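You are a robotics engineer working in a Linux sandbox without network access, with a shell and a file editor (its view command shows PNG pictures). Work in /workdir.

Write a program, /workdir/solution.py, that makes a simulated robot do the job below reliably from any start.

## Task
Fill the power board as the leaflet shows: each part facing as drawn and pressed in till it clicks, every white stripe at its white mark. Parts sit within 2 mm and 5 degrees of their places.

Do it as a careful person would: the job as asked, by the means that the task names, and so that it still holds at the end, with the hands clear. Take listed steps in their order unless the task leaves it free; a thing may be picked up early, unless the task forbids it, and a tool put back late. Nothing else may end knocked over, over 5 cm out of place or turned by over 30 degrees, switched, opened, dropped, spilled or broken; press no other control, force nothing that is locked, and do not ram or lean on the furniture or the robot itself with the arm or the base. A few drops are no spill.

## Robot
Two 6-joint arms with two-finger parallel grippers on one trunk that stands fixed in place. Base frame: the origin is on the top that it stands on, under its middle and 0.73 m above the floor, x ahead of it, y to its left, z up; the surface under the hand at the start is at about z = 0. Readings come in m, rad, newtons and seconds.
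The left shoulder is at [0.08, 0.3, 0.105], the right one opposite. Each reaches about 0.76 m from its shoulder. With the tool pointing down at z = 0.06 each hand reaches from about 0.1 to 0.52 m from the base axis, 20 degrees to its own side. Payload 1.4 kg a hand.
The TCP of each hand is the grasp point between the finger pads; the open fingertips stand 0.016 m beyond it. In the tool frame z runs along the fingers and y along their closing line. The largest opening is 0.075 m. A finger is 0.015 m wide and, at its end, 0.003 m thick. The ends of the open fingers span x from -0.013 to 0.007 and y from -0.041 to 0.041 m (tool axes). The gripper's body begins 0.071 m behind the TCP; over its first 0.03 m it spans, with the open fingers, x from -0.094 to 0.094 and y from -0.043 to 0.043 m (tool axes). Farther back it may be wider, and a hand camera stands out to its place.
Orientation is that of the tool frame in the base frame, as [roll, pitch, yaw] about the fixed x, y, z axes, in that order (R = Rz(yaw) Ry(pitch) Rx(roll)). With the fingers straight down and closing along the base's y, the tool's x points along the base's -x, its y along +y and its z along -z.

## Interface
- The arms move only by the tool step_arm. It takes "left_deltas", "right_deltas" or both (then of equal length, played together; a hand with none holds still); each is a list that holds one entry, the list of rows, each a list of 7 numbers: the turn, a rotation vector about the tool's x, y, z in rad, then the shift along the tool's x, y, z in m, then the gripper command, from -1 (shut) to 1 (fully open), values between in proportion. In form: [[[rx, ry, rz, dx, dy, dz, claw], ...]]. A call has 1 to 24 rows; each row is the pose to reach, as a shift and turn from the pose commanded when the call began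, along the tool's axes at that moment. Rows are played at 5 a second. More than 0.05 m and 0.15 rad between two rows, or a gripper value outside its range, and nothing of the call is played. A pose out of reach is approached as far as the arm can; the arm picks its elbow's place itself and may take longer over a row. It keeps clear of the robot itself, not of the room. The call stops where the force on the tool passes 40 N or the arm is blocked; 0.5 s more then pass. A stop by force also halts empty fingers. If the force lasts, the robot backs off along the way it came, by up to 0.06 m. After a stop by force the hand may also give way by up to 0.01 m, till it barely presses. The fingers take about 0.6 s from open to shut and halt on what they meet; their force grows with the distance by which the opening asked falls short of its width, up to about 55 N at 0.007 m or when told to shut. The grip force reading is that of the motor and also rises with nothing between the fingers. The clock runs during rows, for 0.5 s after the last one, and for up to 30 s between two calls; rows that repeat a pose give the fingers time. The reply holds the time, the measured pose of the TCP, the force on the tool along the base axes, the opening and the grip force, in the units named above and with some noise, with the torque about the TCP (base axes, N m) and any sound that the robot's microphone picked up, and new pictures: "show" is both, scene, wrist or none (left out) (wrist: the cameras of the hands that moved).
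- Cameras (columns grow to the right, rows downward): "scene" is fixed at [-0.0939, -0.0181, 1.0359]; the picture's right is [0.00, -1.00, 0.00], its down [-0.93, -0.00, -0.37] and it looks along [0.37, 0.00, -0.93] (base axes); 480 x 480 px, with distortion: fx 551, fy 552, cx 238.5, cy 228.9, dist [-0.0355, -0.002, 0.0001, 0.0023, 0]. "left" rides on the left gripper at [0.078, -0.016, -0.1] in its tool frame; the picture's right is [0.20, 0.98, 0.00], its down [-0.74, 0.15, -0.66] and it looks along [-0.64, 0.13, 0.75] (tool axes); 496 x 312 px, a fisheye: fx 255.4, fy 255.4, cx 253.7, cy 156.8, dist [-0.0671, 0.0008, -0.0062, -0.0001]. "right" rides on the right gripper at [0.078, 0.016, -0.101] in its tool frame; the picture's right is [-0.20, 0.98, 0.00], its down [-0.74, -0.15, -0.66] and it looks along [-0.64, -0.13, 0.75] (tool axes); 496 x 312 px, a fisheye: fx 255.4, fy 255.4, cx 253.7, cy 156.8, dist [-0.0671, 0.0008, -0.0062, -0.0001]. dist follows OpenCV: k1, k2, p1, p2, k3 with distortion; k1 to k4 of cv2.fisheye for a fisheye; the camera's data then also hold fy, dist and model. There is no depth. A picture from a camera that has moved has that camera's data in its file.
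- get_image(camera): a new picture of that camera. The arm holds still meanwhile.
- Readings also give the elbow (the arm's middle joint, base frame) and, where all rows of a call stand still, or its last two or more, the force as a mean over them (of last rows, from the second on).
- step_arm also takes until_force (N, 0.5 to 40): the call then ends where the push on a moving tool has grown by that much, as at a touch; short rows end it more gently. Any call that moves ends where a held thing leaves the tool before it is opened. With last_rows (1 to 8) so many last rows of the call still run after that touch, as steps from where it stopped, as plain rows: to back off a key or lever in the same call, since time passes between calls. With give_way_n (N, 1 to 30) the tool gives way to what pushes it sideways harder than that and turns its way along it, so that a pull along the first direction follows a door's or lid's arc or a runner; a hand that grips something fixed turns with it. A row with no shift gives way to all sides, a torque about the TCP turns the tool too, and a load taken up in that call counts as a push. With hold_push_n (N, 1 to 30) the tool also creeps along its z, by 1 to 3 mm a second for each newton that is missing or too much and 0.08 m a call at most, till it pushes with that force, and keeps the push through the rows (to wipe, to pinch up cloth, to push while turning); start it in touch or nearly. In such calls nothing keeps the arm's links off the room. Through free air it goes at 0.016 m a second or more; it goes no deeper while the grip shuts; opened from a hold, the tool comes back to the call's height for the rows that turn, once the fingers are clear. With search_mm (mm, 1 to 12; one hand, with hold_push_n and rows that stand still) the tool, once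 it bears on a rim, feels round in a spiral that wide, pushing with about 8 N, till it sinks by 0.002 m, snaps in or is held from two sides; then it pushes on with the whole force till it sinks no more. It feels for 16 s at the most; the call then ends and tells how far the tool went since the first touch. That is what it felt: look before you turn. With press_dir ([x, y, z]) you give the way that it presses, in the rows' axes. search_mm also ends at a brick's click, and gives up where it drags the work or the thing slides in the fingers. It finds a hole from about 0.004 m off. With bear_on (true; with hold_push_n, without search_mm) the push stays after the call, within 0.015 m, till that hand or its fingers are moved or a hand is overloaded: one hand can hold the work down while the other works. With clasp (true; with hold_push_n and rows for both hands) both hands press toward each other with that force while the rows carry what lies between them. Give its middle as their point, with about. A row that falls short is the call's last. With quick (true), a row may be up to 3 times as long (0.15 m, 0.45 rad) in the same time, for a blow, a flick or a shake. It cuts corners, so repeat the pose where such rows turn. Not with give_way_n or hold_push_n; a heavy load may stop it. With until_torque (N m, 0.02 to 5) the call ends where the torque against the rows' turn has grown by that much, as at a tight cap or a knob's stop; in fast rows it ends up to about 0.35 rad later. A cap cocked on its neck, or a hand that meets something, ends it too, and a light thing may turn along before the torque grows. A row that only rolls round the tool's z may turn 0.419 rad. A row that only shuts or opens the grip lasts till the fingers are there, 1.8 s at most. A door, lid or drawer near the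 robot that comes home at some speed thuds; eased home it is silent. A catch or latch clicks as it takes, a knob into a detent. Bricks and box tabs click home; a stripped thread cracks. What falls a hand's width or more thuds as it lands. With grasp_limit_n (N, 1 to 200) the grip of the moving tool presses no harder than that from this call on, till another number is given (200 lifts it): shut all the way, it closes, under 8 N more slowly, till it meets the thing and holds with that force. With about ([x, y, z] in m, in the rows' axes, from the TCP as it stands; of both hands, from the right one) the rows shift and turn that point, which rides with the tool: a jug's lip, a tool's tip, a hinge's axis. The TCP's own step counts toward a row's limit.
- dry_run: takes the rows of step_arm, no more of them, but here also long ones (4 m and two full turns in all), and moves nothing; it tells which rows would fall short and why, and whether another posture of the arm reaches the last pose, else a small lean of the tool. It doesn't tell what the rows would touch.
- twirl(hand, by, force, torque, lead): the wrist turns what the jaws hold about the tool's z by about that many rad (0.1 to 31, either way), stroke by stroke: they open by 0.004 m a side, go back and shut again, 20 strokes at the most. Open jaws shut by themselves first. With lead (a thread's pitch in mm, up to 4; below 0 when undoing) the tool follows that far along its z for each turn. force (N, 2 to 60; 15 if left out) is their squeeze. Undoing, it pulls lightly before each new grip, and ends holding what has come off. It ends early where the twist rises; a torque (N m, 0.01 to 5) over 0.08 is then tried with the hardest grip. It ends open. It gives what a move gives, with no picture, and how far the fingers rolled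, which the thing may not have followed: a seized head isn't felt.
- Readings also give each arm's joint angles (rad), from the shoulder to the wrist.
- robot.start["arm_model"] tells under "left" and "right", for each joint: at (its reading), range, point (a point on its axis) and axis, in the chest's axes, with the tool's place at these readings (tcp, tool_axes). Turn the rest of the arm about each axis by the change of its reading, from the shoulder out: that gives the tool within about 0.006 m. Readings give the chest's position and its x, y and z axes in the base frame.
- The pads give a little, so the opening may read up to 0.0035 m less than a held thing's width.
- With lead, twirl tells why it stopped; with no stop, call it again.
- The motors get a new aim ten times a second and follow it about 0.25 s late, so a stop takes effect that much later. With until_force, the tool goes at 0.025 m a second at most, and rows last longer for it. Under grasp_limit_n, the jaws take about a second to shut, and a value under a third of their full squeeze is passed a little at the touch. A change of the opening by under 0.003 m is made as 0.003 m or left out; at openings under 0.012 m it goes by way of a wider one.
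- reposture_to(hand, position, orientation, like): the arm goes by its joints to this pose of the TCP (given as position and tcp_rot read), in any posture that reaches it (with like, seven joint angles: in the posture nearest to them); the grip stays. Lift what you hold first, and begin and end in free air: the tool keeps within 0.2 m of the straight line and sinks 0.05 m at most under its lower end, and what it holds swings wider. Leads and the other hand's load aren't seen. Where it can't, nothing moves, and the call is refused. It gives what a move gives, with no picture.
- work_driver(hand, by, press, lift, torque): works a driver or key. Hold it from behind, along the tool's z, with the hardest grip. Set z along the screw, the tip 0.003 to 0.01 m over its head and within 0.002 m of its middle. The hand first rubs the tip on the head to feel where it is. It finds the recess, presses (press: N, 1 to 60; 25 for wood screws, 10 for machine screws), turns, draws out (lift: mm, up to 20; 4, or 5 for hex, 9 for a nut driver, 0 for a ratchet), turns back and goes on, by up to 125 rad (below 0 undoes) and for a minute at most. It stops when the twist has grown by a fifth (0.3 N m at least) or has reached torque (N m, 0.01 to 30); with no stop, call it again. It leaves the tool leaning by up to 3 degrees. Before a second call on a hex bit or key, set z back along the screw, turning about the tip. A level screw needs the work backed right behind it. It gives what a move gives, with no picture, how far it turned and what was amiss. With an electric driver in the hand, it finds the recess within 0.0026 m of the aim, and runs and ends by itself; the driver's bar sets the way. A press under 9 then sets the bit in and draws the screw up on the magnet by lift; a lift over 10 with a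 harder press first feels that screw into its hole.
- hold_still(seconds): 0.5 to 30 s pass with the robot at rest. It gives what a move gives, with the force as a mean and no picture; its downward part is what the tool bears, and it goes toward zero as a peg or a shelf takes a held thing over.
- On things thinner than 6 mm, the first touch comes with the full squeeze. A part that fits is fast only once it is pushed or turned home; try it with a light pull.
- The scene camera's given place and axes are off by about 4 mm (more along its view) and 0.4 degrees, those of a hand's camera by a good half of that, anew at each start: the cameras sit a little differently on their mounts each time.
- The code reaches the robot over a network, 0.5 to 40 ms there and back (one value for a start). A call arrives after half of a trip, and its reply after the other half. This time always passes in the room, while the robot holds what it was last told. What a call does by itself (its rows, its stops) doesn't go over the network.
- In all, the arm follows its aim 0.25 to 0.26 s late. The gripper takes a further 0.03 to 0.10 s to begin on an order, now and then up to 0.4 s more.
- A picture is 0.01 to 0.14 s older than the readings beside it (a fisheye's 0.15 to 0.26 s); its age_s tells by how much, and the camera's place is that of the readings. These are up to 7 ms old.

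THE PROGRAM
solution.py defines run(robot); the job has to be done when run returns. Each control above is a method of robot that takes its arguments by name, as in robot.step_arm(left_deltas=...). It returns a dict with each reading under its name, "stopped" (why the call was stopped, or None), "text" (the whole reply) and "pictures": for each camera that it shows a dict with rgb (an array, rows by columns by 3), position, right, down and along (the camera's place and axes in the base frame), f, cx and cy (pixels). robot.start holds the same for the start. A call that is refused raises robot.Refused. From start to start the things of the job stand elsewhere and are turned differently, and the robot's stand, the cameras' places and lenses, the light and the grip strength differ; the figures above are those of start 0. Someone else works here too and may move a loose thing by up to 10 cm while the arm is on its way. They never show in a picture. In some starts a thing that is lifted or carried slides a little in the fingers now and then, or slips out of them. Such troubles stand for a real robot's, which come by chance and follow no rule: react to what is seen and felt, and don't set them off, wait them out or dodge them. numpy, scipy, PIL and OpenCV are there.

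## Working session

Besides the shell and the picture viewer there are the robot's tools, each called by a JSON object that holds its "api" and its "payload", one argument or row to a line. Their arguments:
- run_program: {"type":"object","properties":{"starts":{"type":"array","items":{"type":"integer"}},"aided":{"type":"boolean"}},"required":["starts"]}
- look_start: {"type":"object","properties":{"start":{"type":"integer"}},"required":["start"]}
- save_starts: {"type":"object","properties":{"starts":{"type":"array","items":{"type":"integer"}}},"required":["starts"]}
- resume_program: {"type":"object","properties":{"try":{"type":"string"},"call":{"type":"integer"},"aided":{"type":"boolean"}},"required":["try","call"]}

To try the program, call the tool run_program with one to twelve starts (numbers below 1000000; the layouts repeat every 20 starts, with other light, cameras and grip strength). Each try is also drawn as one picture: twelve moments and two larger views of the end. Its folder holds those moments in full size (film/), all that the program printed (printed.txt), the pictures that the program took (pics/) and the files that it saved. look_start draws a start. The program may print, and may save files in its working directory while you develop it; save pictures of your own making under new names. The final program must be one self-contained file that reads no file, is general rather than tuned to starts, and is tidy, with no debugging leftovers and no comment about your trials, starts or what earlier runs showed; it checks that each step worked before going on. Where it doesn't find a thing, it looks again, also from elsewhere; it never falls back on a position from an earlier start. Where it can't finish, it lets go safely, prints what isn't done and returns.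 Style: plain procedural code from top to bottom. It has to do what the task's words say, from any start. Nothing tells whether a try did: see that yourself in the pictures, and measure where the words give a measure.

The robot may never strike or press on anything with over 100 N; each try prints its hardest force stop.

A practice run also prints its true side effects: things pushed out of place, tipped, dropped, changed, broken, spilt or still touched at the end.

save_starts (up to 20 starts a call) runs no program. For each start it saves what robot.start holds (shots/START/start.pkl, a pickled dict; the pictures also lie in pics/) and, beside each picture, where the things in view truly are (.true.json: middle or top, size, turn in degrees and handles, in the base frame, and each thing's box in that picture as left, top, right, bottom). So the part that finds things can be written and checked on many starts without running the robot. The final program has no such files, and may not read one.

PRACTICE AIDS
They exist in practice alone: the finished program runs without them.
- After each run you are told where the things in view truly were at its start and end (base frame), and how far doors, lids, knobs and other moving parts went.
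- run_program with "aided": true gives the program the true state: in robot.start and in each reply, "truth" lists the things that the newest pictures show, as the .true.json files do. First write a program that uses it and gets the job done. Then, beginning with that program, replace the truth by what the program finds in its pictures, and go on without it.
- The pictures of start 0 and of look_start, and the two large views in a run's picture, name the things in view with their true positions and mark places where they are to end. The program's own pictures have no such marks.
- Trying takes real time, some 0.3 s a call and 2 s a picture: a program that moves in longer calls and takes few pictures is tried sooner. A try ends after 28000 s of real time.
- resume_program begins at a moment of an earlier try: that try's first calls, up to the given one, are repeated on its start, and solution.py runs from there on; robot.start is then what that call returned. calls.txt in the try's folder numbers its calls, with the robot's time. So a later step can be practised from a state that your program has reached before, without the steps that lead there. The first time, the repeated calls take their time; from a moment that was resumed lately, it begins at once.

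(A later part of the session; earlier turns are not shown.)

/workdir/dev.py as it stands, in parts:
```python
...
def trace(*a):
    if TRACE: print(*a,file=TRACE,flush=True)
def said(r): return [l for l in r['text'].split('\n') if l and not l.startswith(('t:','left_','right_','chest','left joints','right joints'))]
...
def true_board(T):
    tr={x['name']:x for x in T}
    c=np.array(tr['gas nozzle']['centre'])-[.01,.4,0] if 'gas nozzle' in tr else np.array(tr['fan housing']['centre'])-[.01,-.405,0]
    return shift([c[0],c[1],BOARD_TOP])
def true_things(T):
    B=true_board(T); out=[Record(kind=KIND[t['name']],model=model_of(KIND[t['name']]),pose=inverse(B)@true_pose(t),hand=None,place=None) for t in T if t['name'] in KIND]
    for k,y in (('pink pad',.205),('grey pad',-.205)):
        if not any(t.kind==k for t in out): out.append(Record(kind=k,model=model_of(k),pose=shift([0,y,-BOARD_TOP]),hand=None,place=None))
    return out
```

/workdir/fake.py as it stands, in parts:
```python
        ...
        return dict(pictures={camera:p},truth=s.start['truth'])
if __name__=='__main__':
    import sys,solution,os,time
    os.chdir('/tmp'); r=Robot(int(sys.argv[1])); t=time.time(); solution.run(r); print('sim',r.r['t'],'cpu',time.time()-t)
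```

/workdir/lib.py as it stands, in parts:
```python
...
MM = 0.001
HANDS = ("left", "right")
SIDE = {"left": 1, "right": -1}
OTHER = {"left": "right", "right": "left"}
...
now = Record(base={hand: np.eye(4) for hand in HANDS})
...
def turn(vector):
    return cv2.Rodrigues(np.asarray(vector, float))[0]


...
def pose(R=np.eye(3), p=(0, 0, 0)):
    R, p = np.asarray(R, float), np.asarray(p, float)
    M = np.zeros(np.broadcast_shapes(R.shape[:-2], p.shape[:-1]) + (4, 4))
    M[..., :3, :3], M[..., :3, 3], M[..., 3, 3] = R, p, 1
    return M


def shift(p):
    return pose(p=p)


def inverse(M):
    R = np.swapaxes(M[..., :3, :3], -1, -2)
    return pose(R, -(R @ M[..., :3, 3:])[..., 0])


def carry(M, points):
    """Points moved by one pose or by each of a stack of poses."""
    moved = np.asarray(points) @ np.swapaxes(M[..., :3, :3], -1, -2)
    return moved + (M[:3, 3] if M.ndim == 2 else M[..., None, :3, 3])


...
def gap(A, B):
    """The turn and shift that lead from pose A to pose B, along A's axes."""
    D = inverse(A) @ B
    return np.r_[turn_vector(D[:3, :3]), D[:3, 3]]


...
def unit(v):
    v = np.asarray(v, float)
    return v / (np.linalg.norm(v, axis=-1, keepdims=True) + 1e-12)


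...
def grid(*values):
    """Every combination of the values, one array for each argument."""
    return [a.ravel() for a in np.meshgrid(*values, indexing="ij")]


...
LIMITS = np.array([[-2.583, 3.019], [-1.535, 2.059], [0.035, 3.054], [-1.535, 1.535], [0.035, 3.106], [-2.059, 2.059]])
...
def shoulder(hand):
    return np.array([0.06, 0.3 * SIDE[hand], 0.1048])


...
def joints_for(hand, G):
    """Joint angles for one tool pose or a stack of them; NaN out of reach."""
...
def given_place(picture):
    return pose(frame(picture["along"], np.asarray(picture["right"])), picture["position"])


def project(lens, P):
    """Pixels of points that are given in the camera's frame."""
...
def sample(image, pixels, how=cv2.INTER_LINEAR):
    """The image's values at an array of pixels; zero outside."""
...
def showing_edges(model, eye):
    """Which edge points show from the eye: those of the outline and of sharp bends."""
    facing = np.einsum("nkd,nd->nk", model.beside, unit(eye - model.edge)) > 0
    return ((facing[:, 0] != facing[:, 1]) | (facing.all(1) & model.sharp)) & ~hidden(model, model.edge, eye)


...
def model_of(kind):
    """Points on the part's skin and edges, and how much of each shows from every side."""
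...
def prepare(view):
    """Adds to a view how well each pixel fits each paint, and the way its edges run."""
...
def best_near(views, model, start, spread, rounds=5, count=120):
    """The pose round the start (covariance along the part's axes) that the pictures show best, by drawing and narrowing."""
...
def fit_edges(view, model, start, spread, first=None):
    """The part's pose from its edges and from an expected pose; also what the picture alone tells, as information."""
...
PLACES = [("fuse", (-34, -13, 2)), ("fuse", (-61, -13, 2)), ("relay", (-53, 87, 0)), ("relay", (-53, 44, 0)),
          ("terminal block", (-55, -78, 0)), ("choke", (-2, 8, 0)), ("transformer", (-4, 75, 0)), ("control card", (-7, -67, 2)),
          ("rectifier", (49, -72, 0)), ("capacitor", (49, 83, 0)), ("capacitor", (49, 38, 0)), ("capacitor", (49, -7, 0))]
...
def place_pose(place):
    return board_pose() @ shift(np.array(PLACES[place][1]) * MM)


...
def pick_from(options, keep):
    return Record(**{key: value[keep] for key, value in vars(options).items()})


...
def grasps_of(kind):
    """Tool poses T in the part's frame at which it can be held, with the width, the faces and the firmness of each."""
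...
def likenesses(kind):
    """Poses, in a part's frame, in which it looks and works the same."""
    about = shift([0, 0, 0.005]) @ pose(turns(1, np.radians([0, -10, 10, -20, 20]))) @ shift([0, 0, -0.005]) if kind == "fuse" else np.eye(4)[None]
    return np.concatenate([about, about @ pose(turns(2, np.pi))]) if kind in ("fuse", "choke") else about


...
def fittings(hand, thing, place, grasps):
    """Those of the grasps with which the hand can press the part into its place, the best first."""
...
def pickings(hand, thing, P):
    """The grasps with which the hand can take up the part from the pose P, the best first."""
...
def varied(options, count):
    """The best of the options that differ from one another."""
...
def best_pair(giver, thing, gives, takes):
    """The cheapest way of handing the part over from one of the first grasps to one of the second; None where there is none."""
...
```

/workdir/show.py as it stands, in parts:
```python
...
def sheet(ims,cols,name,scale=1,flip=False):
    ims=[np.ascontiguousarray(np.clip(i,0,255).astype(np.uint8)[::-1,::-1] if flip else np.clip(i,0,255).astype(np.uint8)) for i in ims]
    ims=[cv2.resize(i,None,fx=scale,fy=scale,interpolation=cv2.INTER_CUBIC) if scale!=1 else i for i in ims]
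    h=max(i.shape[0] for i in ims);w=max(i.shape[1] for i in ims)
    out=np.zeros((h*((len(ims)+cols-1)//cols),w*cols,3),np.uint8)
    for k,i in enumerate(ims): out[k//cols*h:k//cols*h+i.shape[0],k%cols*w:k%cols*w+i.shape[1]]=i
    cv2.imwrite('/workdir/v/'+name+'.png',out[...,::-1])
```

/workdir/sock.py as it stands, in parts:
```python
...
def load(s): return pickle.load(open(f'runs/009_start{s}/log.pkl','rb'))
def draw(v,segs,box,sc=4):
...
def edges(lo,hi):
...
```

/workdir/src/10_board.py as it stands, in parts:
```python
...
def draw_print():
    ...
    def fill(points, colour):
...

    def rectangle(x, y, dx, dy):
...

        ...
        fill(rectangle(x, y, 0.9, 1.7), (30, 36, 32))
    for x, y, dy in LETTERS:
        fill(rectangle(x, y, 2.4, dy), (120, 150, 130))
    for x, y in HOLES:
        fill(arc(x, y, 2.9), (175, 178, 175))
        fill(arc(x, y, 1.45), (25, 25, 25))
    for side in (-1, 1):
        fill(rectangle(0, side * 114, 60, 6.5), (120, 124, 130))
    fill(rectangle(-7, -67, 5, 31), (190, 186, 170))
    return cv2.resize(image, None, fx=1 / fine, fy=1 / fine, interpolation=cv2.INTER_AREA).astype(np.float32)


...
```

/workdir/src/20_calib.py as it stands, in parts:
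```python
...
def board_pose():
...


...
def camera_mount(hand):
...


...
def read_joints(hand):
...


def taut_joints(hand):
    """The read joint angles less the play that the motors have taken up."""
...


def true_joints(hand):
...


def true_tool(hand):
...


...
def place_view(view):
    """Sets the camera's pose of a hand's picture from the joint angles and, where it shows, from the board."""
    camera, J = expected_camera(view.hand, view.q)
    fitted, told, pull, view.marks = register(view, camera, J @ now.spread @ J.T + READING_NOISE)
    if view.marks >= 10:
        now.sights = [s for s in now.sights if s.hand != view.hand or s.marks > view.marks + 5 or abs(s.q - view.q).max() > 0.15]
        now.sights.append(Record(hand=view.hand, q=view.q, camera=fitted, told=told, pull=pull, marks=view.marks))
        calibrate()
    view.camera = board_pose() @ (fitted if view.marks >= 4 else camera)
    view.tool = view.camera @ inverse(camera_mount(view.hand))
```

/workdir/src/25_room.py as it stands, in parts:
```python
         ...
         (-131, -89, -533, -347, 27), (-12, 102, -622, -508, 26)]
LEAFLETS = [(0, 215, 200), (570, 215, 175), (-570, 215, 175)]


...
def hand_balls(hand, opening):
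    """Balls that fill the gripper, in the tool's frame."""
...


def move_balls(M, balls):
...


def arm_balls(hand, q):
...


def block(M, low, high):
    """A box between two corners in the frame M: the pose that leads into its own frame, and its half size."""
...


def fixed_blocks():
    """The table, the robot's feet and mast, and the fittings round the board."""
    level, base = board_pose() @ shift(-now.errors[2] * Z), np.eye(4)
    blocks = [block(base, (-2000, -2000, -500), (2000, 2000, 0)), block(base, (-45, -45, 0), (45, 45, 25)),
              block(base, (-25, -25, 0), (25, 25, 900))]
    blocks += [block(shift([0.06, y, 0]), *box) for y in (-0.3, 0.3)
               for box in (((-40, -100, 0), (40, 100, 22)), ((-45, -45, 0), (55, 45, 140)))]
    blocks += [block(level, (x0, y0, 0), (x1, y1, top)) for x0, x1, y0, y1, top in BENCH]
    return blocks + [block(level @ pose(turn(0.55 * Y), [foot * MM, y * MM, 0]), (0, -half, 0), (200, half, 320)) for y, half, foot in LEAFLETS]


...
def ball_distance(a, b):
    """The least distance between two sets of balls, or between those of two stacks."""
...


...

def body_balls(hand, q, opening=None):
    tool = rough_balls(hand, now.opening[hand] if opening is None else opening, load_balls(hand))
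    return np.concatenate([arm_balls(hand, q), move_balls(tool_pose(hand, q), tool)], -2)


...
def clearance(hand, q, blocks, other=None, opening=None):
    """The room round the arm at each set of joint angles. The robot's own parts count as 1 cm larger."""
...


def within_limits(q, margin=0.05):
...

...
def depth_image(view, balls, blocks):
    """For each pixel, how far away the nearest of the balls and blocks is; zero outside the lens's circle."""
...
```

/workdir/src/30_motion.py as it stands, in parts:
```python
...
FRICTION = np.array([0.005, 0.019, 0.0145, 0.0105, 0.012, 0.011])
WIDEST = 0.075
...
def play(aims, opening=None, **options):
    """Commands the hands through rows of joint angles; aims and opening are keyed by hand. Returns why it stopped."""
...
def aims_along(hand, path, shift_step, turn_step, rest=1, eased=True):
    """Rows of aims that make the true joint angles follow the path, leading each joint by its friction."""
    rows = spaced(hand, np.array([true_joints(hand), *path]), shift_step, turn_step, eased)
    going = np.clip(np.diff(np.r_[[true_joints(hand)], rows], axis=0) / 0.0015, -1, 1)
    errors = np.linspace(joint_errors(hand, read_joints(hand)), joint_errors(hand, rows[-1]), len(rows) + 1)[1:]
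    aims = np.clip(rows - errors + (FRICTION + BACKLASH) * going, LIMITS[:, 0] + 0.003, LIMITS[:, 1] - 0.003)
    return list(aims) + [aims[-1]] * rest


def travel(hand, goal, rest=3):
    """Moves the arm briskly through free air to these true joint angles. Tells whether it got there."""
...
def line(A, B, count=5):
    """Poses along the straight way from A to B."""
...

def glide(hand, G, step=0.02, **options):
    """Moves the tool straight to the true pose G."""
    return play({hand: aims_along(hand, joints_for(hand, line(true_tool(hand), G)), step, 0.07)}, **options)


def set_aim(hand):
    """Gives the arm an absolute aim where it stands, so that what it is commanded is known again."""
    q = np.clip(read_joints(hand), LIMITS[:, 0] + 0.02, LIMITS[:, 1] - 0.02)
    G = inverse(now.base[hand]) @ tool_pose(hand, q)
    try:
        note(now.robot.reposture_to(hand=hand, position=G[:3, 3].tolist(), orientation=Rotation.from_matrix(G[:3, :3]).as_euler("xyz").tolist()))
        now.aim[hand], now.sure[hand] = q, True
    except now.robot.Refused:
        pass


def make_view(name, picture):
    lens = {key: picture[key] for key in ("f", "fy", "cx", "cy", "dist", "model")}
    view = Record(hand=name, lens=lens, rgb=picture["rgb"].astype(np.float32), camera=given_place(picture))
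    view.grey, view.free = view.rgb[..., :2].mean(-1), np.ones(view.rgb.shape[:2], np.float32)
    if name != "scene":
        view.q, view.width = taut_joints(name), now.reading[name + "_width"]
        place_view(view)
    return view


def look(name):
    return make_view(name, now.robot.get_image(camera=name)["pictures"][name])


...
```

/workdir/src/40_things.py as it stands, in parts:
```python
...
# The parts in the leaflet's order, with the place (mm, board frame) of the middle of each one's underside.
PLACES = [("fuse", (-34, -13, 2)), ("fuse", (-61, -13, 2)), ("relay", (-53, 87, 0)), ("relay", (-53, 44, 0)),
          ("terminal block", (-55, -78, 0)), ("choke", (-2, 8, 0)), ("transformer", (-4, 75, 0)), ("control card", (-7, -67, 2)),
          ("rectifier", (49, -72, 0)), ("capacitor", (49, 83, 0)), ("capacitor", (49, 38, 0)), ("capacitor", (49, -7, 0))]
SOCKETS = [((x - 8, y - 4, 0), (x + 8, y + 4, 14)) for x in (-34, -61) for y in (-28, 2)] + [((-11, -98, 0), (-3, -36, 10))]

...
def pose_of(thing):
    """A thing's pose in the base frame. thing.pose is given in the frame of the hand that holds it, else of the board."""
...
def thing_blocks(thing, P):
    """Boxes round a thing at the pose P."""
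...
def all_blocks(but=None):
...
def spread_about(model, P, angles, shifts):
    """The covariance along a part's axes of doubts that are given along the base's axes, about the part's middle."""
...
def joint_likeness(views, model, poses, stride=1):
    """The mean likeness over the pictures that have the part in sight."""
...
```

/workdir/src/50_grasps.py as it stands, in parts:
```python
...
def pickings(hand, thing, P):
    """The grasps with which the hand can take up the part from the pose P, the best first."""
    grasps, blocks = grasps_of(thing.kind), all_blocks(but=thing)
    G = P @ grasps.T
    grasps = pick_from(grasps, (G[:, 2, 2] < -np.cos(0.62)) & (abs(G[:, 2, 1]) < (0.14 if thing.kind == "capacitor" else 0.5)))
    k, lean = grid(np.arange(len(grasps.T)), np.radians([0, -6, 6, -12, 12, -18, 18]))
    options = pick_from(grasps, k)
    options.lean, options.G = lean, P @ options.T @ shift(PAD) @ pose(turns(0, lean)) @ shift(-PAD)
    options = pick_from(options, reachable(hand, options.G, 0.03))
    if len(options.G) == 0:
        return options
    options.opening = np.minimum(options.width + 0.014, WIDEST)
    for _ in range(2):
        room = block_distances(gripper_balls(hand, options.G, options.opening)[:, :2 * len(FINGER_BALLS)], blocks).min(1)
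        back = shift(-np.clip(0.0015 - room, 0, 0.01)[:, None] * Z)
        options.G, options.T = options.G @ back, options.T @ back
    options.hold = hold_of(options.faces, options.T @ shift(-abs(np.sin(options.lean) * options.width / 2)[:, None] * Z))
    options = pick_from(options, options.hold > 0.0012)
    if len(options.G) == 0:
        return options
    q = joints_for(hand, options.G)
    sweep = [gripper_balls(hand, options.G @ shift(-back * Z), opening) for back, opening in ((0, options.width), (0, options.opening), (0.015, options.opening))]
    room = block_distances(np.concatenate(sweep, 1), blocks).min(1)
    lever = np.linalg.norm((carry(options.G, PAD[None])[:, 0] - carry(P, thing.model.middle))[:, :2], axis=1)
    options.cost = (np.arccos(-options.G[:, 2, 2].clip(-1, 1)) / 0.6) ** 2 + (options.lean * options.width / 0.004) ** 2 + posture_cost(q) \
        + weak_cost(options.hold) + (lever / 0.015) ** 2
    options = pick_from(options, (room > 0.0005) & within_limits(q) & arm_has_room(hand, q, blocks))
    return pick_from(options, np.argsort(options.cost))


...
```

View /workdir/v/a.png

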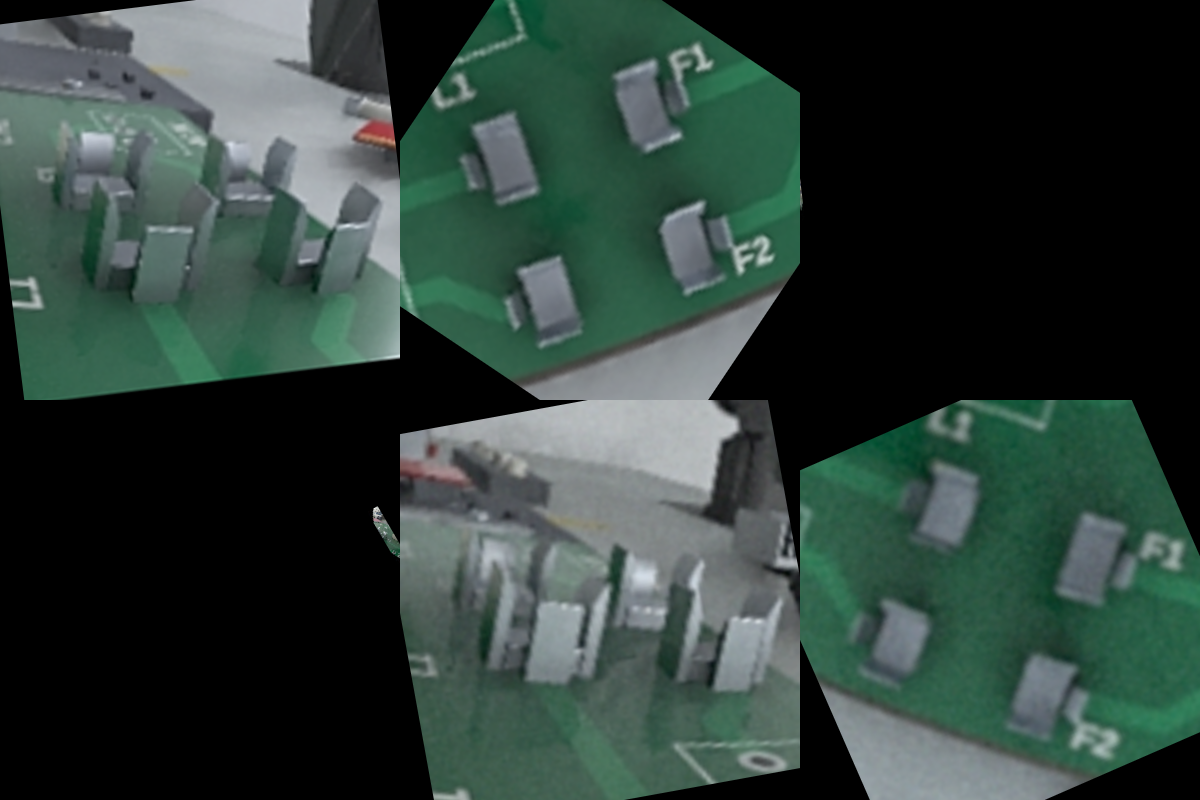

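```bash
cd /workdir; cat > t8.py <<'E'
from sock import *
segs=[]
for x in (-34,-61):
    for s in (-1,1):
        for y in (-13+s*10.5,-13+s*18):
            pts=[(x-7.5,y,15),(x-5.8,y,11),(x-5.8,y,0)]; segs+=list(zip(pts,pts[1:]))
            pts=[(x+7.5,y,15),(x+5.8,y,11),(x+5.8,y,0)]; segs+=list(zip(pts,pts[1:]))
            segs.append(((x-5.5,y,3.5),(x+5.5,y,3.5)))
        y=-13+s*20.5
        pts=[(x-3,y,0),(x-3,y,9),(x-3,y+s*1.5,11),(x+3,y+s*1.5,11),(x+3,y,9),(x+3,y,0)]; segs+=list(zip(pts,pts[1:]))
segs=[(np.array(a,float),np.array(b,float)) for a,b in segs]
ims=[]
for s,i in ((0,34),(0,35),(19,42)):
    ims.append(draw(load(s)['log'][i],segs,np.stack(grid((-70,-25),(-36,10),(0,14)),-1)))
for s,i in ((0,32),(19,39),(8,39)):
    ims.append(draw(load(s)['log'][i],edges((-11,-98,0),(-3,-36,10)),np.stack(grid((-12,-2),(-99,-35),(0,10)),-1)))
show.sheet(ims,3,'a')
E
python t8.py
```

```text
(no output)
```

View /workdir/v/a.png

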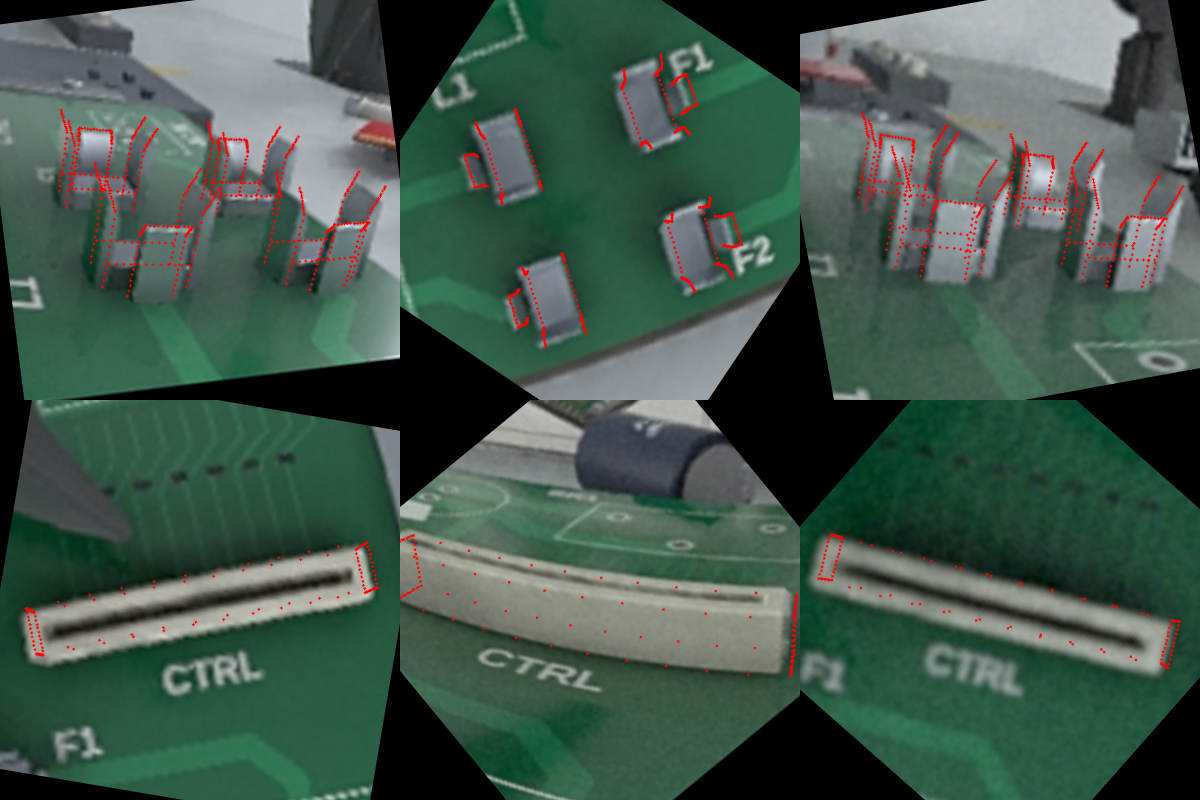

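```bash
cd /workdir; cat > t8.py <<'E'
from sock import *
# slit position from many views at several heights
V=[v for s in (0,5,8,19) for v in load(s)['log'] if v.get('marks',0)>=30]
rows=[];ry=[]
for v in V:
    C=np.linalg.inv(v['board'])@v['camera']; e=C[:3,3]/MM
    if e[2]<100: continue
    xs=np.arange(-18,2,.1); ys=np.arange(-105,-29,.1)
    P=np.stack(np.broadcast_arrays(xs[:,None],ys[None],11.),-1)*MM
    px=project(v['lens'],carry(inverse(C),P.reshape(-1,3))).reshape(len(xs),len(ys),2)
    if px.min()<2 or px[...,0].max()>494 or px[...,1].max()>310: continue
    g=sample(v['rgb'].astype(np.float32),px,cv2.INTER_CUBIC)[...,0]
    pr=g[:,(ys>-88)&(ys<-46)].mean(1); m=(xs>-11.5)&(xs<-4.5); k=np.flatnonzero(m)[pr[m].argmin()]
    if pr.max()<110 or pr[k]>.6*pr.max(): continue
    py=g[k-3:k+4].mean(0); mid=len(ys)//2; th=(py[mid]+py[:130].max())/2
    a=mid-np.argmax(py[mid::-1]>th); b=mid+np.argmax(py[mid:]>th)
    rows.append([xs[k],(e[0]+8)/(e[2]-11),(ys[a]+ys[b])/2,(e[1]+67)/(e[2]-11),ys[b]-ys[a]])
r=np.array(rows); print(r.round(2)); print(np.polyfit(r[:,1],r[:,0],1),np.polyfit(r[:,3],r[:,2],1))
ims=[]
for s,i in ((0,32),(19,39),(5,40)):
    ims.append(draw(load(s)['log'][i],edges((-13,-98,0),(-3,-36,11)),np.stack(grid((-12,-2),(-99,-35),(0,10)),-1)))
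show.sheet(ims,3,'a')
E
python t8.py
```

```text
[[-8.400e+00 -5.800e-01 -6.560e+01  3.200e-01  5.560e+01]
 [-8.200e+00 -3.500e-01 -6.700e+01  1.170e+00  0.000e+00]
 [-8.400e+00 -4.400e-01 -6.540e+01  6.500e-01  5.400e+01]
 [-8.500e+00  1.400e-01 -6.480e+01  1.360e+00  5.360e+01]
 [-8.200e+00 -3.000e-01 -6.585e+01 -1.600e-01  5.510e+01]
 [-8.600e+00 -7.100e-01 -6.710e+01  6.000e-02  5.060e+01]
 [-8.400e+00 -8.000e-02 -6.580e+01  7.000e-02  5.540e+01]
 [-8.800e+00 -2.400e-01 -6.575e+01  4.000e-01  5.490e+01]
 [-8.500e+00 -1.150e+00 -6.570e+01  5.000e-02  5.540e+01]
 [-8.500e+00 -7.300e-01 -6.565e+01  2.700e-01  5.310e+01]
 [-8.300e+00 -6.100e-01 -6.520e+01  7.000e-01  5.280e+01]
 [-8.300e+00 -7.400e-01 -6.595e+01 -8.000e-02  5.450e+01]
 [-8.300e+00 -3.900e-01 -6.580e+01 -1.300e-01  5.540e+01]
 [-8.400e+00 -8.000e-01 -6.580e+01  7.000e-02  5.580e+01]
 [-7.900e+00  6.600e-01 -6.485e+01  1.540e+00  5.390e+01]
 [-8.500e+00 -1.900e-01 -6.555e+01  2.800e-01  5.490e+01]
 [-8.300e+00 -7.100e-01 -6.555e+01  6.300e-01  5.310e+01]
 [-8.400e+00 -6.000e-01 -6.585e+01  3.200e-01  5.470e+01]
 [-8.500e+00 -4.200e-01 -6.700e+01  1.220e+00  0.000e+00]
 [-8.500e+00 -4.700e-01 -6.570e+01  6.500e-01  5.400e+01]
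 [-8.100e+00 -3.200e-01 -6.620e+01 -1.800e-01  5.540e+01]
 [-8.400e+00 -7.500e-01 -6.700e+01  5.000e-02  0.000e+00]
 [-8.300e+00 -5.200e-01 -6.480e+01  1.330e+00  5.420e+01]
 [-8.200e+00  2.000e-02 -6.565e+01 -5.000e-02  5.470e+01]
 [-8.400e+00 -2.000e-01 -6.565e+01  2.800e-01  5.490e+01]
 [-8.300e+00 -6.400e-01 -6.530e+01  1.800e-01  5.420e+01]
 [-8.600e+00 -6.200e-01 -6.545e+01  1.110e+00  5.550e+01]
 [-8.400e+00 -5.000e-02 -6.495e+01  1.170e+00  5.410e+01]
 [-8.200e+00 -2.700e-01 -6.580e+01  4.200e-01  5.520e+01]
 [-8.200e+00 -5.000e-02 -6.610e+01 -1.100e-01  5.480e+01]
 [-8.300e+00 -5.500e-01 -6.595e+01 -3.600e-01  5.510e+01]
 [-8.300e+00 -2.300e-01 -6.505e+01  1.000e-02  5.390e+01]
 [-7.700e+00  9.400e-01 -6.580e+01 -1.000e-02  5.480e+01]
 [-8.000e+00  2.000e-02 -6.540e+01 -5.000e-02  5.580e+01]
 [-8.300e+00 -6.600e-01 -6.615e+01 -7.600e-01  5.530e+01]]
[ 0.3040219  -8.22197148] [  0.33779865 -65.86701212]
```

View /workdir/v/a.png

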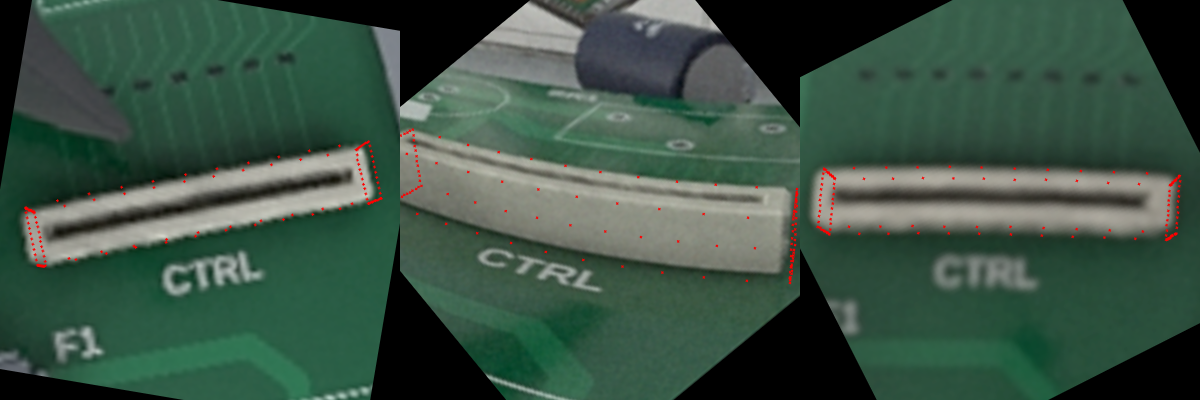

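```bash
cd /workdir; cat > t8.py <<'E'
from sock import *
ims=[]
for s in (0,5,8,19):
  sc=[]
  for i,v in enumerate(load(s)['log']):
    C=np.linalg.inv(v['board'])@v['camera']
    P=np.array([[180,y,-21] for y in (-200,-100,0,100,200)])*MM
    px=project(v['lens'],carry(inverse(C),P)); ok=(px>5).all(1)&(px[:,0]<490)&(px[:,1]<305)
    sc.append(ok.sum()/5/np.linalg.norm(P[ok]-C[:3,3],axis=1).mean() if ok.sum()>1 else 0)
  for i in np.argsort(sc)[::-1][:1]:
    v=load(s)['log'][i]; C=np.linalg.inv(v['board'])@v['camera']; im=v['rgb'].copy()
    for x,z,col in ((175,-21,(255,0,0)),(200,-21,(0,255,0))):
        for q in project(v['lens'],carry(inverse(C),np.array([[x,y,z] for y in range(-210,211,10)])*MM)): cv2.circle(im,np.round(q).clip(-9,999).astype(int),1,col,-1)
        for y in (-210,210):
          for q in project(v['lens'],carry(inverse(C),np.array([[x+t*np.sin(.55),y,z+t*np.cos(.55)] for t in range(0,320,10)])*MM)): cv2.circle(im,np.round(q).clip(-9,999).astype(int),1,col,-1)
    ims.append(im)
show.sheet(ims,2,'a',1.2,True)
E
python t8.py
```

```text
(no output)
```

View /workdir/v/a.png

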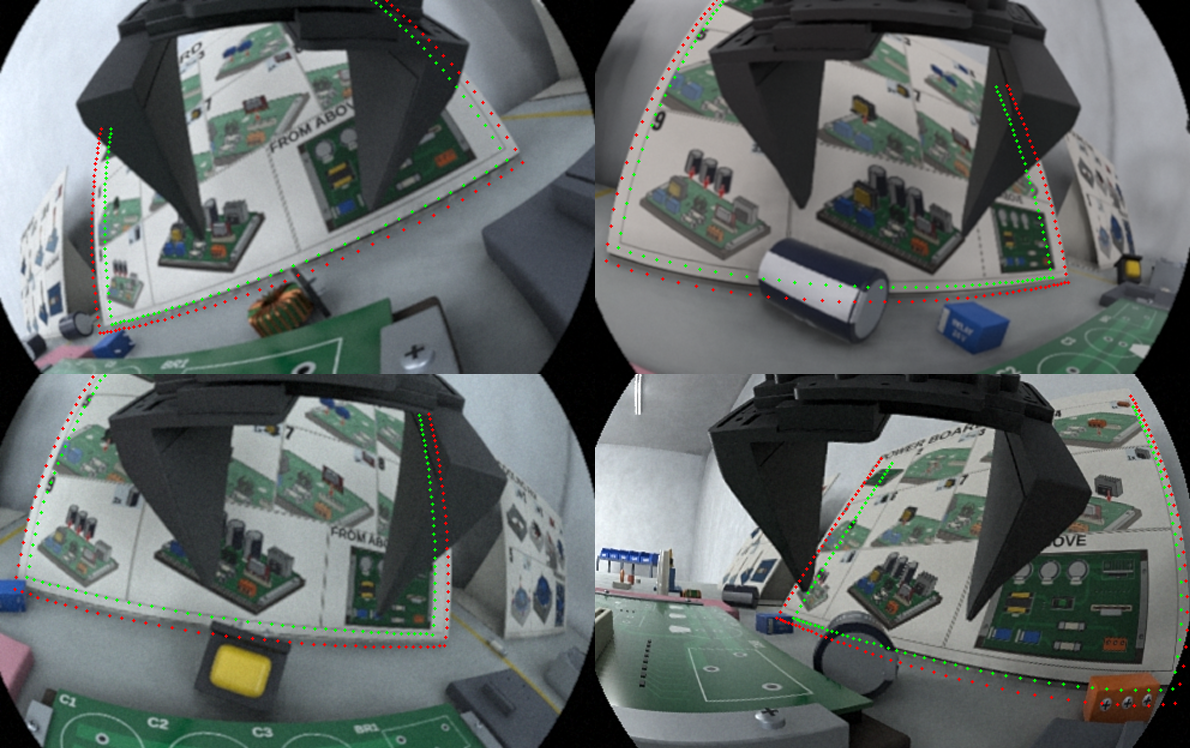

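```bash
cd /workdir
python - <<'E'
import re
def sub(f,a,b):
    s=open(f).read(); assert a in s,(f,a); open(f,'w').write(s.replace(a,b))
sub('src/25_room.py','LEAFLETS = [(0, 215, 200), (570, 215, 175), (-570, 215, 175)]\n','')
sub('src/25_room.py','[block(level @ pose(turn(0.55 * Y), [foot * MM, y * MM, 0]), (0, -half, 0), (200, half, 320)) for y, half, foot in LEAFLETS]',
 '[block(level @ pose(turn(0.55 * Y), [0.176, y, 0]), (0, -213, 0), (200, 213, 320)) for y in (-0.57, 0, 0.57)]')
sub('src/25_room.py','now.opening[hand] if opening is None else opening','width_of(hand) if opening is None else opening')
sub('src/25_room.py','def body_balls(','def width_of(hand):\n    return now.reading[hand + "_width"]\n\n\ndef body_balls(')
sub('src/10_board.py','fill(rectangle(-7, -67, 5, 31)','fill(rectangle(-8, -66, 5, 31)')
sub('src/40_things.py','("fuse", (-34, -13, 2)), ("fuse", (-61, -13, 2))','("fuse", (-34, -13, 3.5)), ("fuse", (-61, -13, 3.5))')
sub('src/40_things.py','(-7, -67, 2))','(-8, -66, 3.5))')
sub('src/40_things.py','SOCKETS = [((x - 8, y - 4, 0), (x + 8, y + 4, 14)) for x in (-34, -61) for y in (-28, 2)] + [((-11, -98, 0), (-3, -36, 10))]',
 'SOCKETS = [((x - 7, y - 5.5, 0), (x + 7, y + 5.5, 13.5)) for x in (-34, -61) for y in (-29, 3)] + [((-13, -97.5, 0), (-3, -34.5, 11))]')
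sub('src/30_motion.py','axis=0) / 0.0015, -1, 1)','axis=0) * len(rows) / 0.003, -1, 1)')
s=open('src/30_motion.py').read()
a=s.index('def glide('); b=s.index('def set_aim(')
s=s[:a]+'''def glide(hand, G, step=0.012, rest=3, **options):
    """Moves the tool straight to the true pose G."""
    path = joints_for(hand, line(true_tool(hand), G))
    path = path[np.isfinite(path).all(1)]
    return play({hand: aims_along(hand, path, step, 0.07, rest)}, **options) if len(path) else "out of reach"


def miss_of(hand, G):
    """How far the tool is from the pose G; a turn counts by what it does 4 cm away."""
    return np.linalg.norm(gap(true_tool(hand), G) * [0.04, 0.04, 0.04, 1, 1, 1])


def settle(hand, G, tolerance=0.0007):
    """Works off, joint by joint, what friction has left between the tool and the pose G."""
    goal = joints_for(hand, G)
    for _ in range(4):
        if not miss_of(hand, G) > tolerance or not np.isfinite(goal).all():
            break
        miss, strain = np.clip(goal - true_joints(hand), -0.04, 0.04), now.aim[hand] - read_joints(hand)
        way = np.sign(miss)
        aim = np.where(strain * way > 0.5 * FRICTION, now.aim[hand] + miss, read_joints(hand) + miss + 0.9 * way * FRICTION)
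        aim = np.where(abs(miss) > tolerance, aim, now.aim[hand])
        if play({hand: [np.clip(aim, LIMITS[:, 0] + 0.003, LIMITS[:, 1] - 0.003)] * 2}):
            break
    return miss_of(hand, G) < 3 * tolerance


def grip(hand, opening):
    """Opens or shuts the fingers and gives the width that they come to."""
    play({hand: [now.aim[hand]] * 3}, {hand: opening})
    return width_of(hand)


'''+s[b:]
a=s.index('def make_view('); b=s.index('def look(')
s=s[:a]+'''def robot_balls(view):
    """The balls of both arms, those of the picture's own hand placed by its camera."""
    sets = [arm_balls(hand, true_joints(hand)) for hand in HANDS if hand != view.hand]
    return np.concatenate(sets + [move_balls(tool_in(view, hand), hand_balls(hand, width_of(hand))) for hand in HANDS])


def tool_in(view, hand):
    return view.camera @ inverse(camera_mount(hand)) if hand == view.hand else true_tool(hand)


def pose_in(view, thing):
    return tool_in(view, thing.hand) @ thing.pose if thing.hand else pose_of(thing)


def blocks_in(view, but=None):
    return [b for thing in now.things if thing is not but for b in thing_blocks(thing, pose_in(view, thing))]


def make_view(name, picture):
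    lens = {key: picture[key] for key in ("f", "fy", "cx", "cy", "dist", "model")}
    view = Record(hand=name, lens=lens, rgb=picture["rgb"].astype(np.float32), camera=given_place(picture))
    view.grey = view.rgb[..., :2].mean(-1)
    if name != "scene":
        view.q, view.camera = taut_joints(name), true_tool(name) @ camera_mount(name)
        view.free = np.float32(depth_image(view, robot_balls(view), blocks_in(view)) > 5)
        place_view(view)
    view.balls = robot_balls(view)
    prepare(view)
    return view


'''+s[b:]
open('src/30_motion.py','w').write(s)
sub('src/20_calib.py','\n    view.tool = view.camera @ inverse(camera_mount(view.hand))','')
sub('src/50_grasps.py','(0.015, options.opening))]','(0.012, options.opening), (0.025, options.opening))]')
E
cat > src/60_handling.py <<'E'


# ---------------------------------------------------------------- handling

def parked(hand):
    return joints_for(hand, pose(turn(0.3 * SIDE[hand] * Z) @ turn(-0.3 * Y) @ np.diag([-1, 1, -1]), [0.3, 0.42 * SIDE[hand], 0.17]))


def park(hand):
    return abs(true_joints(hand) - parked(hand)).max() < 0.06 or travel(hand, parked(hand), rest=1)


def reach(hand, G):
    """Brings the hand to the pose G, and the other arm out of its way."""
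    goal, other = joints_for(hand, G), OTHER[hand]
    if ball_distance(body_balls(hand, goal), body_balls(other, true_joints(other))) < 0.07:
        park(other)
    return travel(hand, goal) or (park(other) and travel(hand, goal)) or (park(hand) and travel(hand, goal))


def pose_over(hand, G, way, blocks):
    """A pose some centimetres from G along the way, leant if need be, from which the arm can travel freely."""
    outward = unit((G[:3, 3] - shoulder(hand)) * [1, 1, 0])
    height, lean = grid(np.arange(0.03, 0.1, 0.01), np.array([0, 0.1, 0.2, 0.3, -0.15]))
    poses = pose(Rotation.from_rotvec(lean[:, None] * np.cross(outward, Z)).as_matrix() @ G[:3, :3], G[:3, 3] + height[:, None] * way)
    q = joints_for(hand, poses)
    worth = np.minimum(clearance(hand, q, blocks), 0.022) - 0.02 * abs(lean) - 0.1 * abs(height - 0.05)
    return poses[np.where(within_limits(q, 0.03), worth, -1).argmax()]


def refit(view, thing, angles, shifts):
    """The likeness and the pose of a thing in a picture, near where it is expected."""
    view.depth = depth_image(view, view.balls, blocks_in(view, thing))
    start = pose_in(view, thing)
    spread = spread_about(thing.model, start, angles, shifts)
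    P = fit_edges(view, thing.model, start, spread, best_near([view], thing.model, start, 1.5 * spread))[0]
    return joint_likeness([view], thing.model, P[None])[0], P


def hold_look(hand, angles=0.05, shifts=0.002):
    """Looks how the thing sits in the fingers. Gives the picture, or None where the thing is gone."""
    thing, view = now.held[hand], look(hand)
    score, P = refit(view, thing, angles, shifts)
    thing.pose = inverse(tool_in(view, hand)) @ P
    return view


def hold(hand, thing, T):
    thing.hand, thing.pose, now.held[hand] = hand, inverse(T), thing


def let_go(hand, opening):
    thing = now.held[hand]
    if thing.hand == hand:
        thing.hand, thing.pose = None, inverse(board_pose()) @ pose_of(thing)
    now.held[hand] = None
    grip(hand, opening)


def pick(hand, thing, grasp):
    """Takes the thing up with a grasp that was chosen for its present pose."""
    relative = inverse(pose_of(thing)) @ grasp.G
    grip(hand, grasp.opening)
    if not reach(hand, pose_over(hand, grasp.G, unit(Z - grasp.G[:3, 2]), all_blocks())):
        return False
    for back in (0.025, 0):
        view = look(hand)
        score, P = refit(view, thing, (0.03, 0.03, 0.08), (0.004, 0.004, 0.001))
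        thing.pose = inverse(board_pose()) @ P
        G = true_tool(hand) @ inverse(tool_in(view, hand)) @ P @ relative
        glide(hand, G @ shift(-back * Z))
        settle(hand, G @ shift(-back * Z), 0.001)
    width = grip(hand, 0)
    if abs(width - grasp.width) > 0.005:
        grip(hand, grasp.opening)
        glide(hand, G @ shift(-0.03 * Z))
        return False
    hold(hand, thing, grasp.T)
    glide(hand, pose_over(hand, G, Z, all_blocks()))
    hold_look(hand, 0.08, 0.003)
    return True


def hand_over(giver, thing, pair):
    """Passes the thing to the other hand."""
    taker = OTHER[giver]
    grip(taker, min(pair.take.width + 0.014, WIDEST))
    if not (reach(giver, pair.P @ inverse(thing.pose)) and travel(taker, joints_for(taker, pose_of(thing) @ pair.take.T @ shift(-0.05 * Z)))):
        return False
    for back in (0.025, 0):
        view = look(taker)
        score, P = refit(view, thing, 0.04, 0.003)
        G = true_tool(taker) @ inverse(tool_in(view, taker)) @ P @ pair.take.T
        glide(taker, G @ shift(-back * Z))
        settle(taker, G @ shift(-back * Z), 0.001)
    width = grip(taker, 0)
    hold(taker, thing, pair.take.T)
    let_go(giver, width_of(giver) + 0.01)
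    glide(giver, true_tool(giver) @ shift(-0.05 * Z))
    hold_look(taker)
    return True


def line_up(hand, thing, target):
    """Brings the held part to the target pose by sight. Gives the tool pose that would have it there."""
    for _ in range(3):
        view = hold_look(hand, 0.03, 0.001)
        G = board_pose() @ target @ inverse(pose_in(view, thing)) @ true_tool(hand)
        miss = miss_of(hand, G)
        if miss > 0.004:
            glide(hand, G)
        settle(hand, G, 0.0004)
        if miss < 0.0015:
            break
    return G
E
python build.py; cat build.py plan1.py
```

```text
import glob,sys
s=''.join(open(f).read() for f in sorted(glob.glob('/workdir/src/*.py')))
open('/workdir/lib.py','w').write(s)
from dev import *
import fake,sys
for k in GRIPS:
    t=time.time(); g=grasps_of(k); print(k,len(g.T),(np.percentile(g.hold,[50,100])*1000).round(1),round(time.time()-t,1),end='; ')
print()
for s in map(int,sys.argv[1:]):
    r=fake.Robot(s); begin(r); e=now.errors.copy(); e[:3]=true_board(r.start['truth'])[:3,3]; set_errors(e); now.things=true_things(r.start['truth'])
    out=[]; t0=time.time()
    for place,(kind,_) in enumerate(PLACES):
        th=next((t for t in now.things if t.kind==kind and t.place is None),None)
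        if th is None: continue
        P=pose_of(th); txt=''
        pk={h:pickings(h,th,P) for h in HANDS}; ft={h:fittings(h,th,place,grasps_of(kind)) for h in HANDS}
        for h in HANDS:
            c=lambda o:f'{o.cost[0]:.1f}' if len(o.T) else '-'
            b=best_pair(h,th,pk[h],ft[OTHER[h]]) if kind!='fuse' else None
            txt+=f" {h[0]}:p{c(pk[h])} f{c(ft[h])}"+(f" [{b.cost:.1f} room{b.room*1000:.0f} hold{b.give.hold*1000:.1f},{b.take.hold*1000:.1f} w{b.give.width*1000:.0f},{b.take.width*1000:.0f}]" if b else '')
        print(s,kind[:5],(P[:2,3]*1000).round(),txt)
        th.place=place; th.pose=inverse(board_pose())@place_pose(place)
    print('cpu',time.time()-t0)
```

```bash
cd /workdir; cat >> dev.py <<'E'

import inspect,os
FITS=[]
_refit=lib.refit
def refit(view,thing,angles,shifts):
    start=pose_in(view,thing); score,P=_refit(view,thing,angles,shifts); tag='/'.join(f.function for f in inspect.stack()[1:3])
    FITS.append(dict(rgb=view.rgb.astype(np.uint8),lens=view.lens,camera=view.camera,kind=thing.kind,start=start,P=P,score=score,tag=tag,t=now.reading['t'],hand=view.hand,marks=getattr(view,'marks',0),board=board_pose(),tool=tool_in(view,view.hand) if view.hand!='scene' else None))
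    g=gap(start,P); trace(f"  fit#{len(FITS)-1} {tag} {thing.kind} s{score:.2f} m{getattr(view,'marks',0)} turn{np.degrees(g[:3]).round(1).tolist()} shift{(g[3:]*1000).round(1).tolist()}".replace(', ',','))
    return score,P
lib.refit=refit
def save_fits(): pickle.dump(FITS,open('fits.pkl','wb'))
def off(thing,place,P=None):
    P=pose_of(thing) if P is None else P
    g=min((gap(place_pose(place)@s,P) for s in likenesses(thing.kind)),key=lambda g:np.linalg.norm(g[:3]))
    return f"turn{np.degrees(g[:3]).round(1).tolist()} shift{((P[:3,3]-place_pose(place)[:3,3])*1000).round(1).tolist()}".replace(', ',',')
E
cat > fv.py <<'E'
# python fv.py RUNDIR i j k ...  : crops of logged fits
from lib import *
import pickle,sys,show,glob
def crop(f,size=300,full=False):
    m=model_of(f['kind']); C=inverse(f['camera'])
    px=project(f['lens'],carry(C@f['P'],m.corners)); c=(px.min(0)+px.max(0))/2; h=max(np.ptp(px,axis=0).max()/2*1.5,30)
    if full: c,h=np.array([248,156]),200
    k=size/(2*h); M=np.array([[-k,0,k*(c[0]+h)],[0,-k,k*(c[1]+h)]])
    im=cv2.warpAffine(f['rgb'],M,(size,size),flags=cv2.INTER_CUBIC); im=(255*(im/255)**.75).astype(np.uint8)
    sh=showing_edges(m,inverse(C@f['P'])[:3,3])
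    for q in project(f['lens'],carry(C@f['P'],m.edge[sh]))@M[:,:2].T+M[:,2]: cv2.circle(im,np.round(q).clip(-9,999).astype(int),1,(0,255,0),-1)
    return im
if __name__=='__main__':
    ims=[]; full=False
    for a in sys.argv[1:]:
        if a=='full': full=True
        elif '_' in a: F=pickle.load(open(glob.glob('runs/'+a.replace('_','_start'))[0]+'/fits.pkl','rb'))
        else:
            for i in (range(int(a.split('-')[0]),int(a.split('-')[1])+1) if '-' in a else [int(a)]):
                if i>=len(F): break
                im=crop(F[i],400 if full else 240,full); cv2.putText(im,f"{i} {F[i]['tag'][-14:]} {F[i]['score']:.2f}",(2,12),0,.42,(255,255,0)); ims.append(im)
    show.sheet(ims,3 if full else 5,'a')
E
cat > solution.py <<'E'
import sys; sys.path.insert(0,'/workdir')
from dev import *
def insert(hand,thing,place,fit):
    target=inverse(board_pose())@fit.G@inverse(fit.T)
    G=board_pose()@target@inverse(thing.pose)
    if not reach(hand,pose_over(hand,shift(.01*Z)@G,Z,all_blocks())): print('no way to insert'); return
    G=line_up(hand,thing,shift(.013*Z)@target); hold_look(hand,.03,.001)
    trace('HOVER',off(thing,place))
    for k in range(5):
        stop=glide(hand,shift(-.004*(k+1)*Z)@G,.003)
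        trace('DOWN',off(thing,place))
        if stop or np.linalg.norm(true_tool(hand)[2,3]-G[2,3]+.004*(k+1))>.003: break
    hold_look(hand,.03,.001); trace('TOUCH',off(thing,place))
    for n in (10,25):
        play({hand:[now.aim[hand]]*10},hold_push_n=n,press_dir=(-true_tool(hand)[2,:3]).tolist()); s=said(now.reading)
        hold_look(hand,.03,.001); trace('PUSHED',n,off(thing,place)); print(thing.kind,n,off(thing,place),s)
    set_aim(hand)
    let_go(hand,width_of(hand)+.008); glide(hand,true_tool(hand)@shift(-.04*Z))
    thing.pose=inverse(board_pose())@refit(look(hand),thing,.03,.001)[1]; trace('END',off(thing,place)); print(' end',off(thing,place))
def run(robot):
    start(robot,4); now.unseen=[]
    now.things=true_things(robot.start['truth'])
    for t in now.things: t.pose=inverse(board_pose())@shift(board_pose()[:3,3]-true_board(robot.start['truth'])[:3,3])@true_board(robot.start['truth'])@t.pose
    n=int(os.getcwd().split('start')[-1])
    try:
      for place in {0:(0,2),5:(4,5),8:(1,6),19:(7,8)}[n]:
        kind=PLACES[place][0]; plans=[]
        for th in now.things:
            if th.kind!=kind or th.place is not None: continue
            for h in HANDS:
                pk=pickings(h,th,pose_of(th))
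                if not len(pk.T): continue
                if kind=='fuse':
                    ft=fittings(h,th,place,varied(pk,20))
                    if len(ft.T): plans.append((ft.cost[0],h,th,pick_from(pk,np.argmin(abs(pk.T-ft.T[0]).sum((1,2)))),None))
                else:
                    b=best_pair(h,th,pk,fittings(OTHER[h],th,place,grasps_of(kind)))
                    if b: plans.append((b.cost,h,th,b.give,b))
        if not plans: print(kind,'no plan'); continue
        _,h,th,g,b=min(plans,key=lambda p:p[0]); trace('PLAN',kind,h)
        if not pick(h,th,g): print(kind,'pick failed'); continue
        if b:
            if not hand_over(h,th,b): print('hand over failed'); break
            h=OTHER[h]
        cur=Record(T=inverse(th.pose)[None],width=np.array([width_of(h)]),hold=np.array([.005]))
        ft=fittings(h,th,place,cur)
        if not len(ft.T): print('no fitting'); break
        insert(h,th,place,pick_from(ft,0)); th.place=place
    finally: save_fits()
E
mkdir -p /tmp/x_start0; sed -i "s#os.chdir('/tmp')#os.makedirs('/tmp/x_start'+sys.argv[1],exist_ok=True); os.chdir('/tmp/x_start'+sys.argv[1])#" fake.py; python fake.py 0
```

```text
l 0 l 0 l 0 l 0 r 0 r 0 r 0 r 0 [350, 0, 21, 0, 0, 7, 5, 0, 0, 0, 0, 0, 0, 0, 0, 0, 0, 0, 6, 6, 4, -15, 0, 0, 0, -1, 0, 7, 5, 0, 0, 0, 0, 0, 0, 0, 0, 0, 0, 0, 6, 6, -4, -15, 0, 0, 0, -1]Traceback (most recent call last):
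  File "/workdir/fake.py", line 29, in <module>
    os.makedirs('/tmp/x_start'+sys.argv[1],exist_ok=True); os.chdir('/tmp/x_start'+sys.argv[1]); r=Robot(int(sys.argv[1])); t=time.time(); solution.run(r); print('sim',r.r['t'],'cpu',time.time()-t)
                                                                                                                                           ~~~~~~~~~~~~^^^
  File "/workdir/solution.py", line 34, in run
    ft=fittings(h,th,place,varied(pk,20))
  File "/workdir/lib.py", line 1217, in fittings
    options = pick_from(Record(**vars(grasps), G=G), G[:, 2, 2] < -np.cos(0.56))
                        ~~~~~~^^^^^^^^^^^^^^^^^^^^^
TypeError: types.SimpleNamespace() got multiple values for keyword argument 'G'
```

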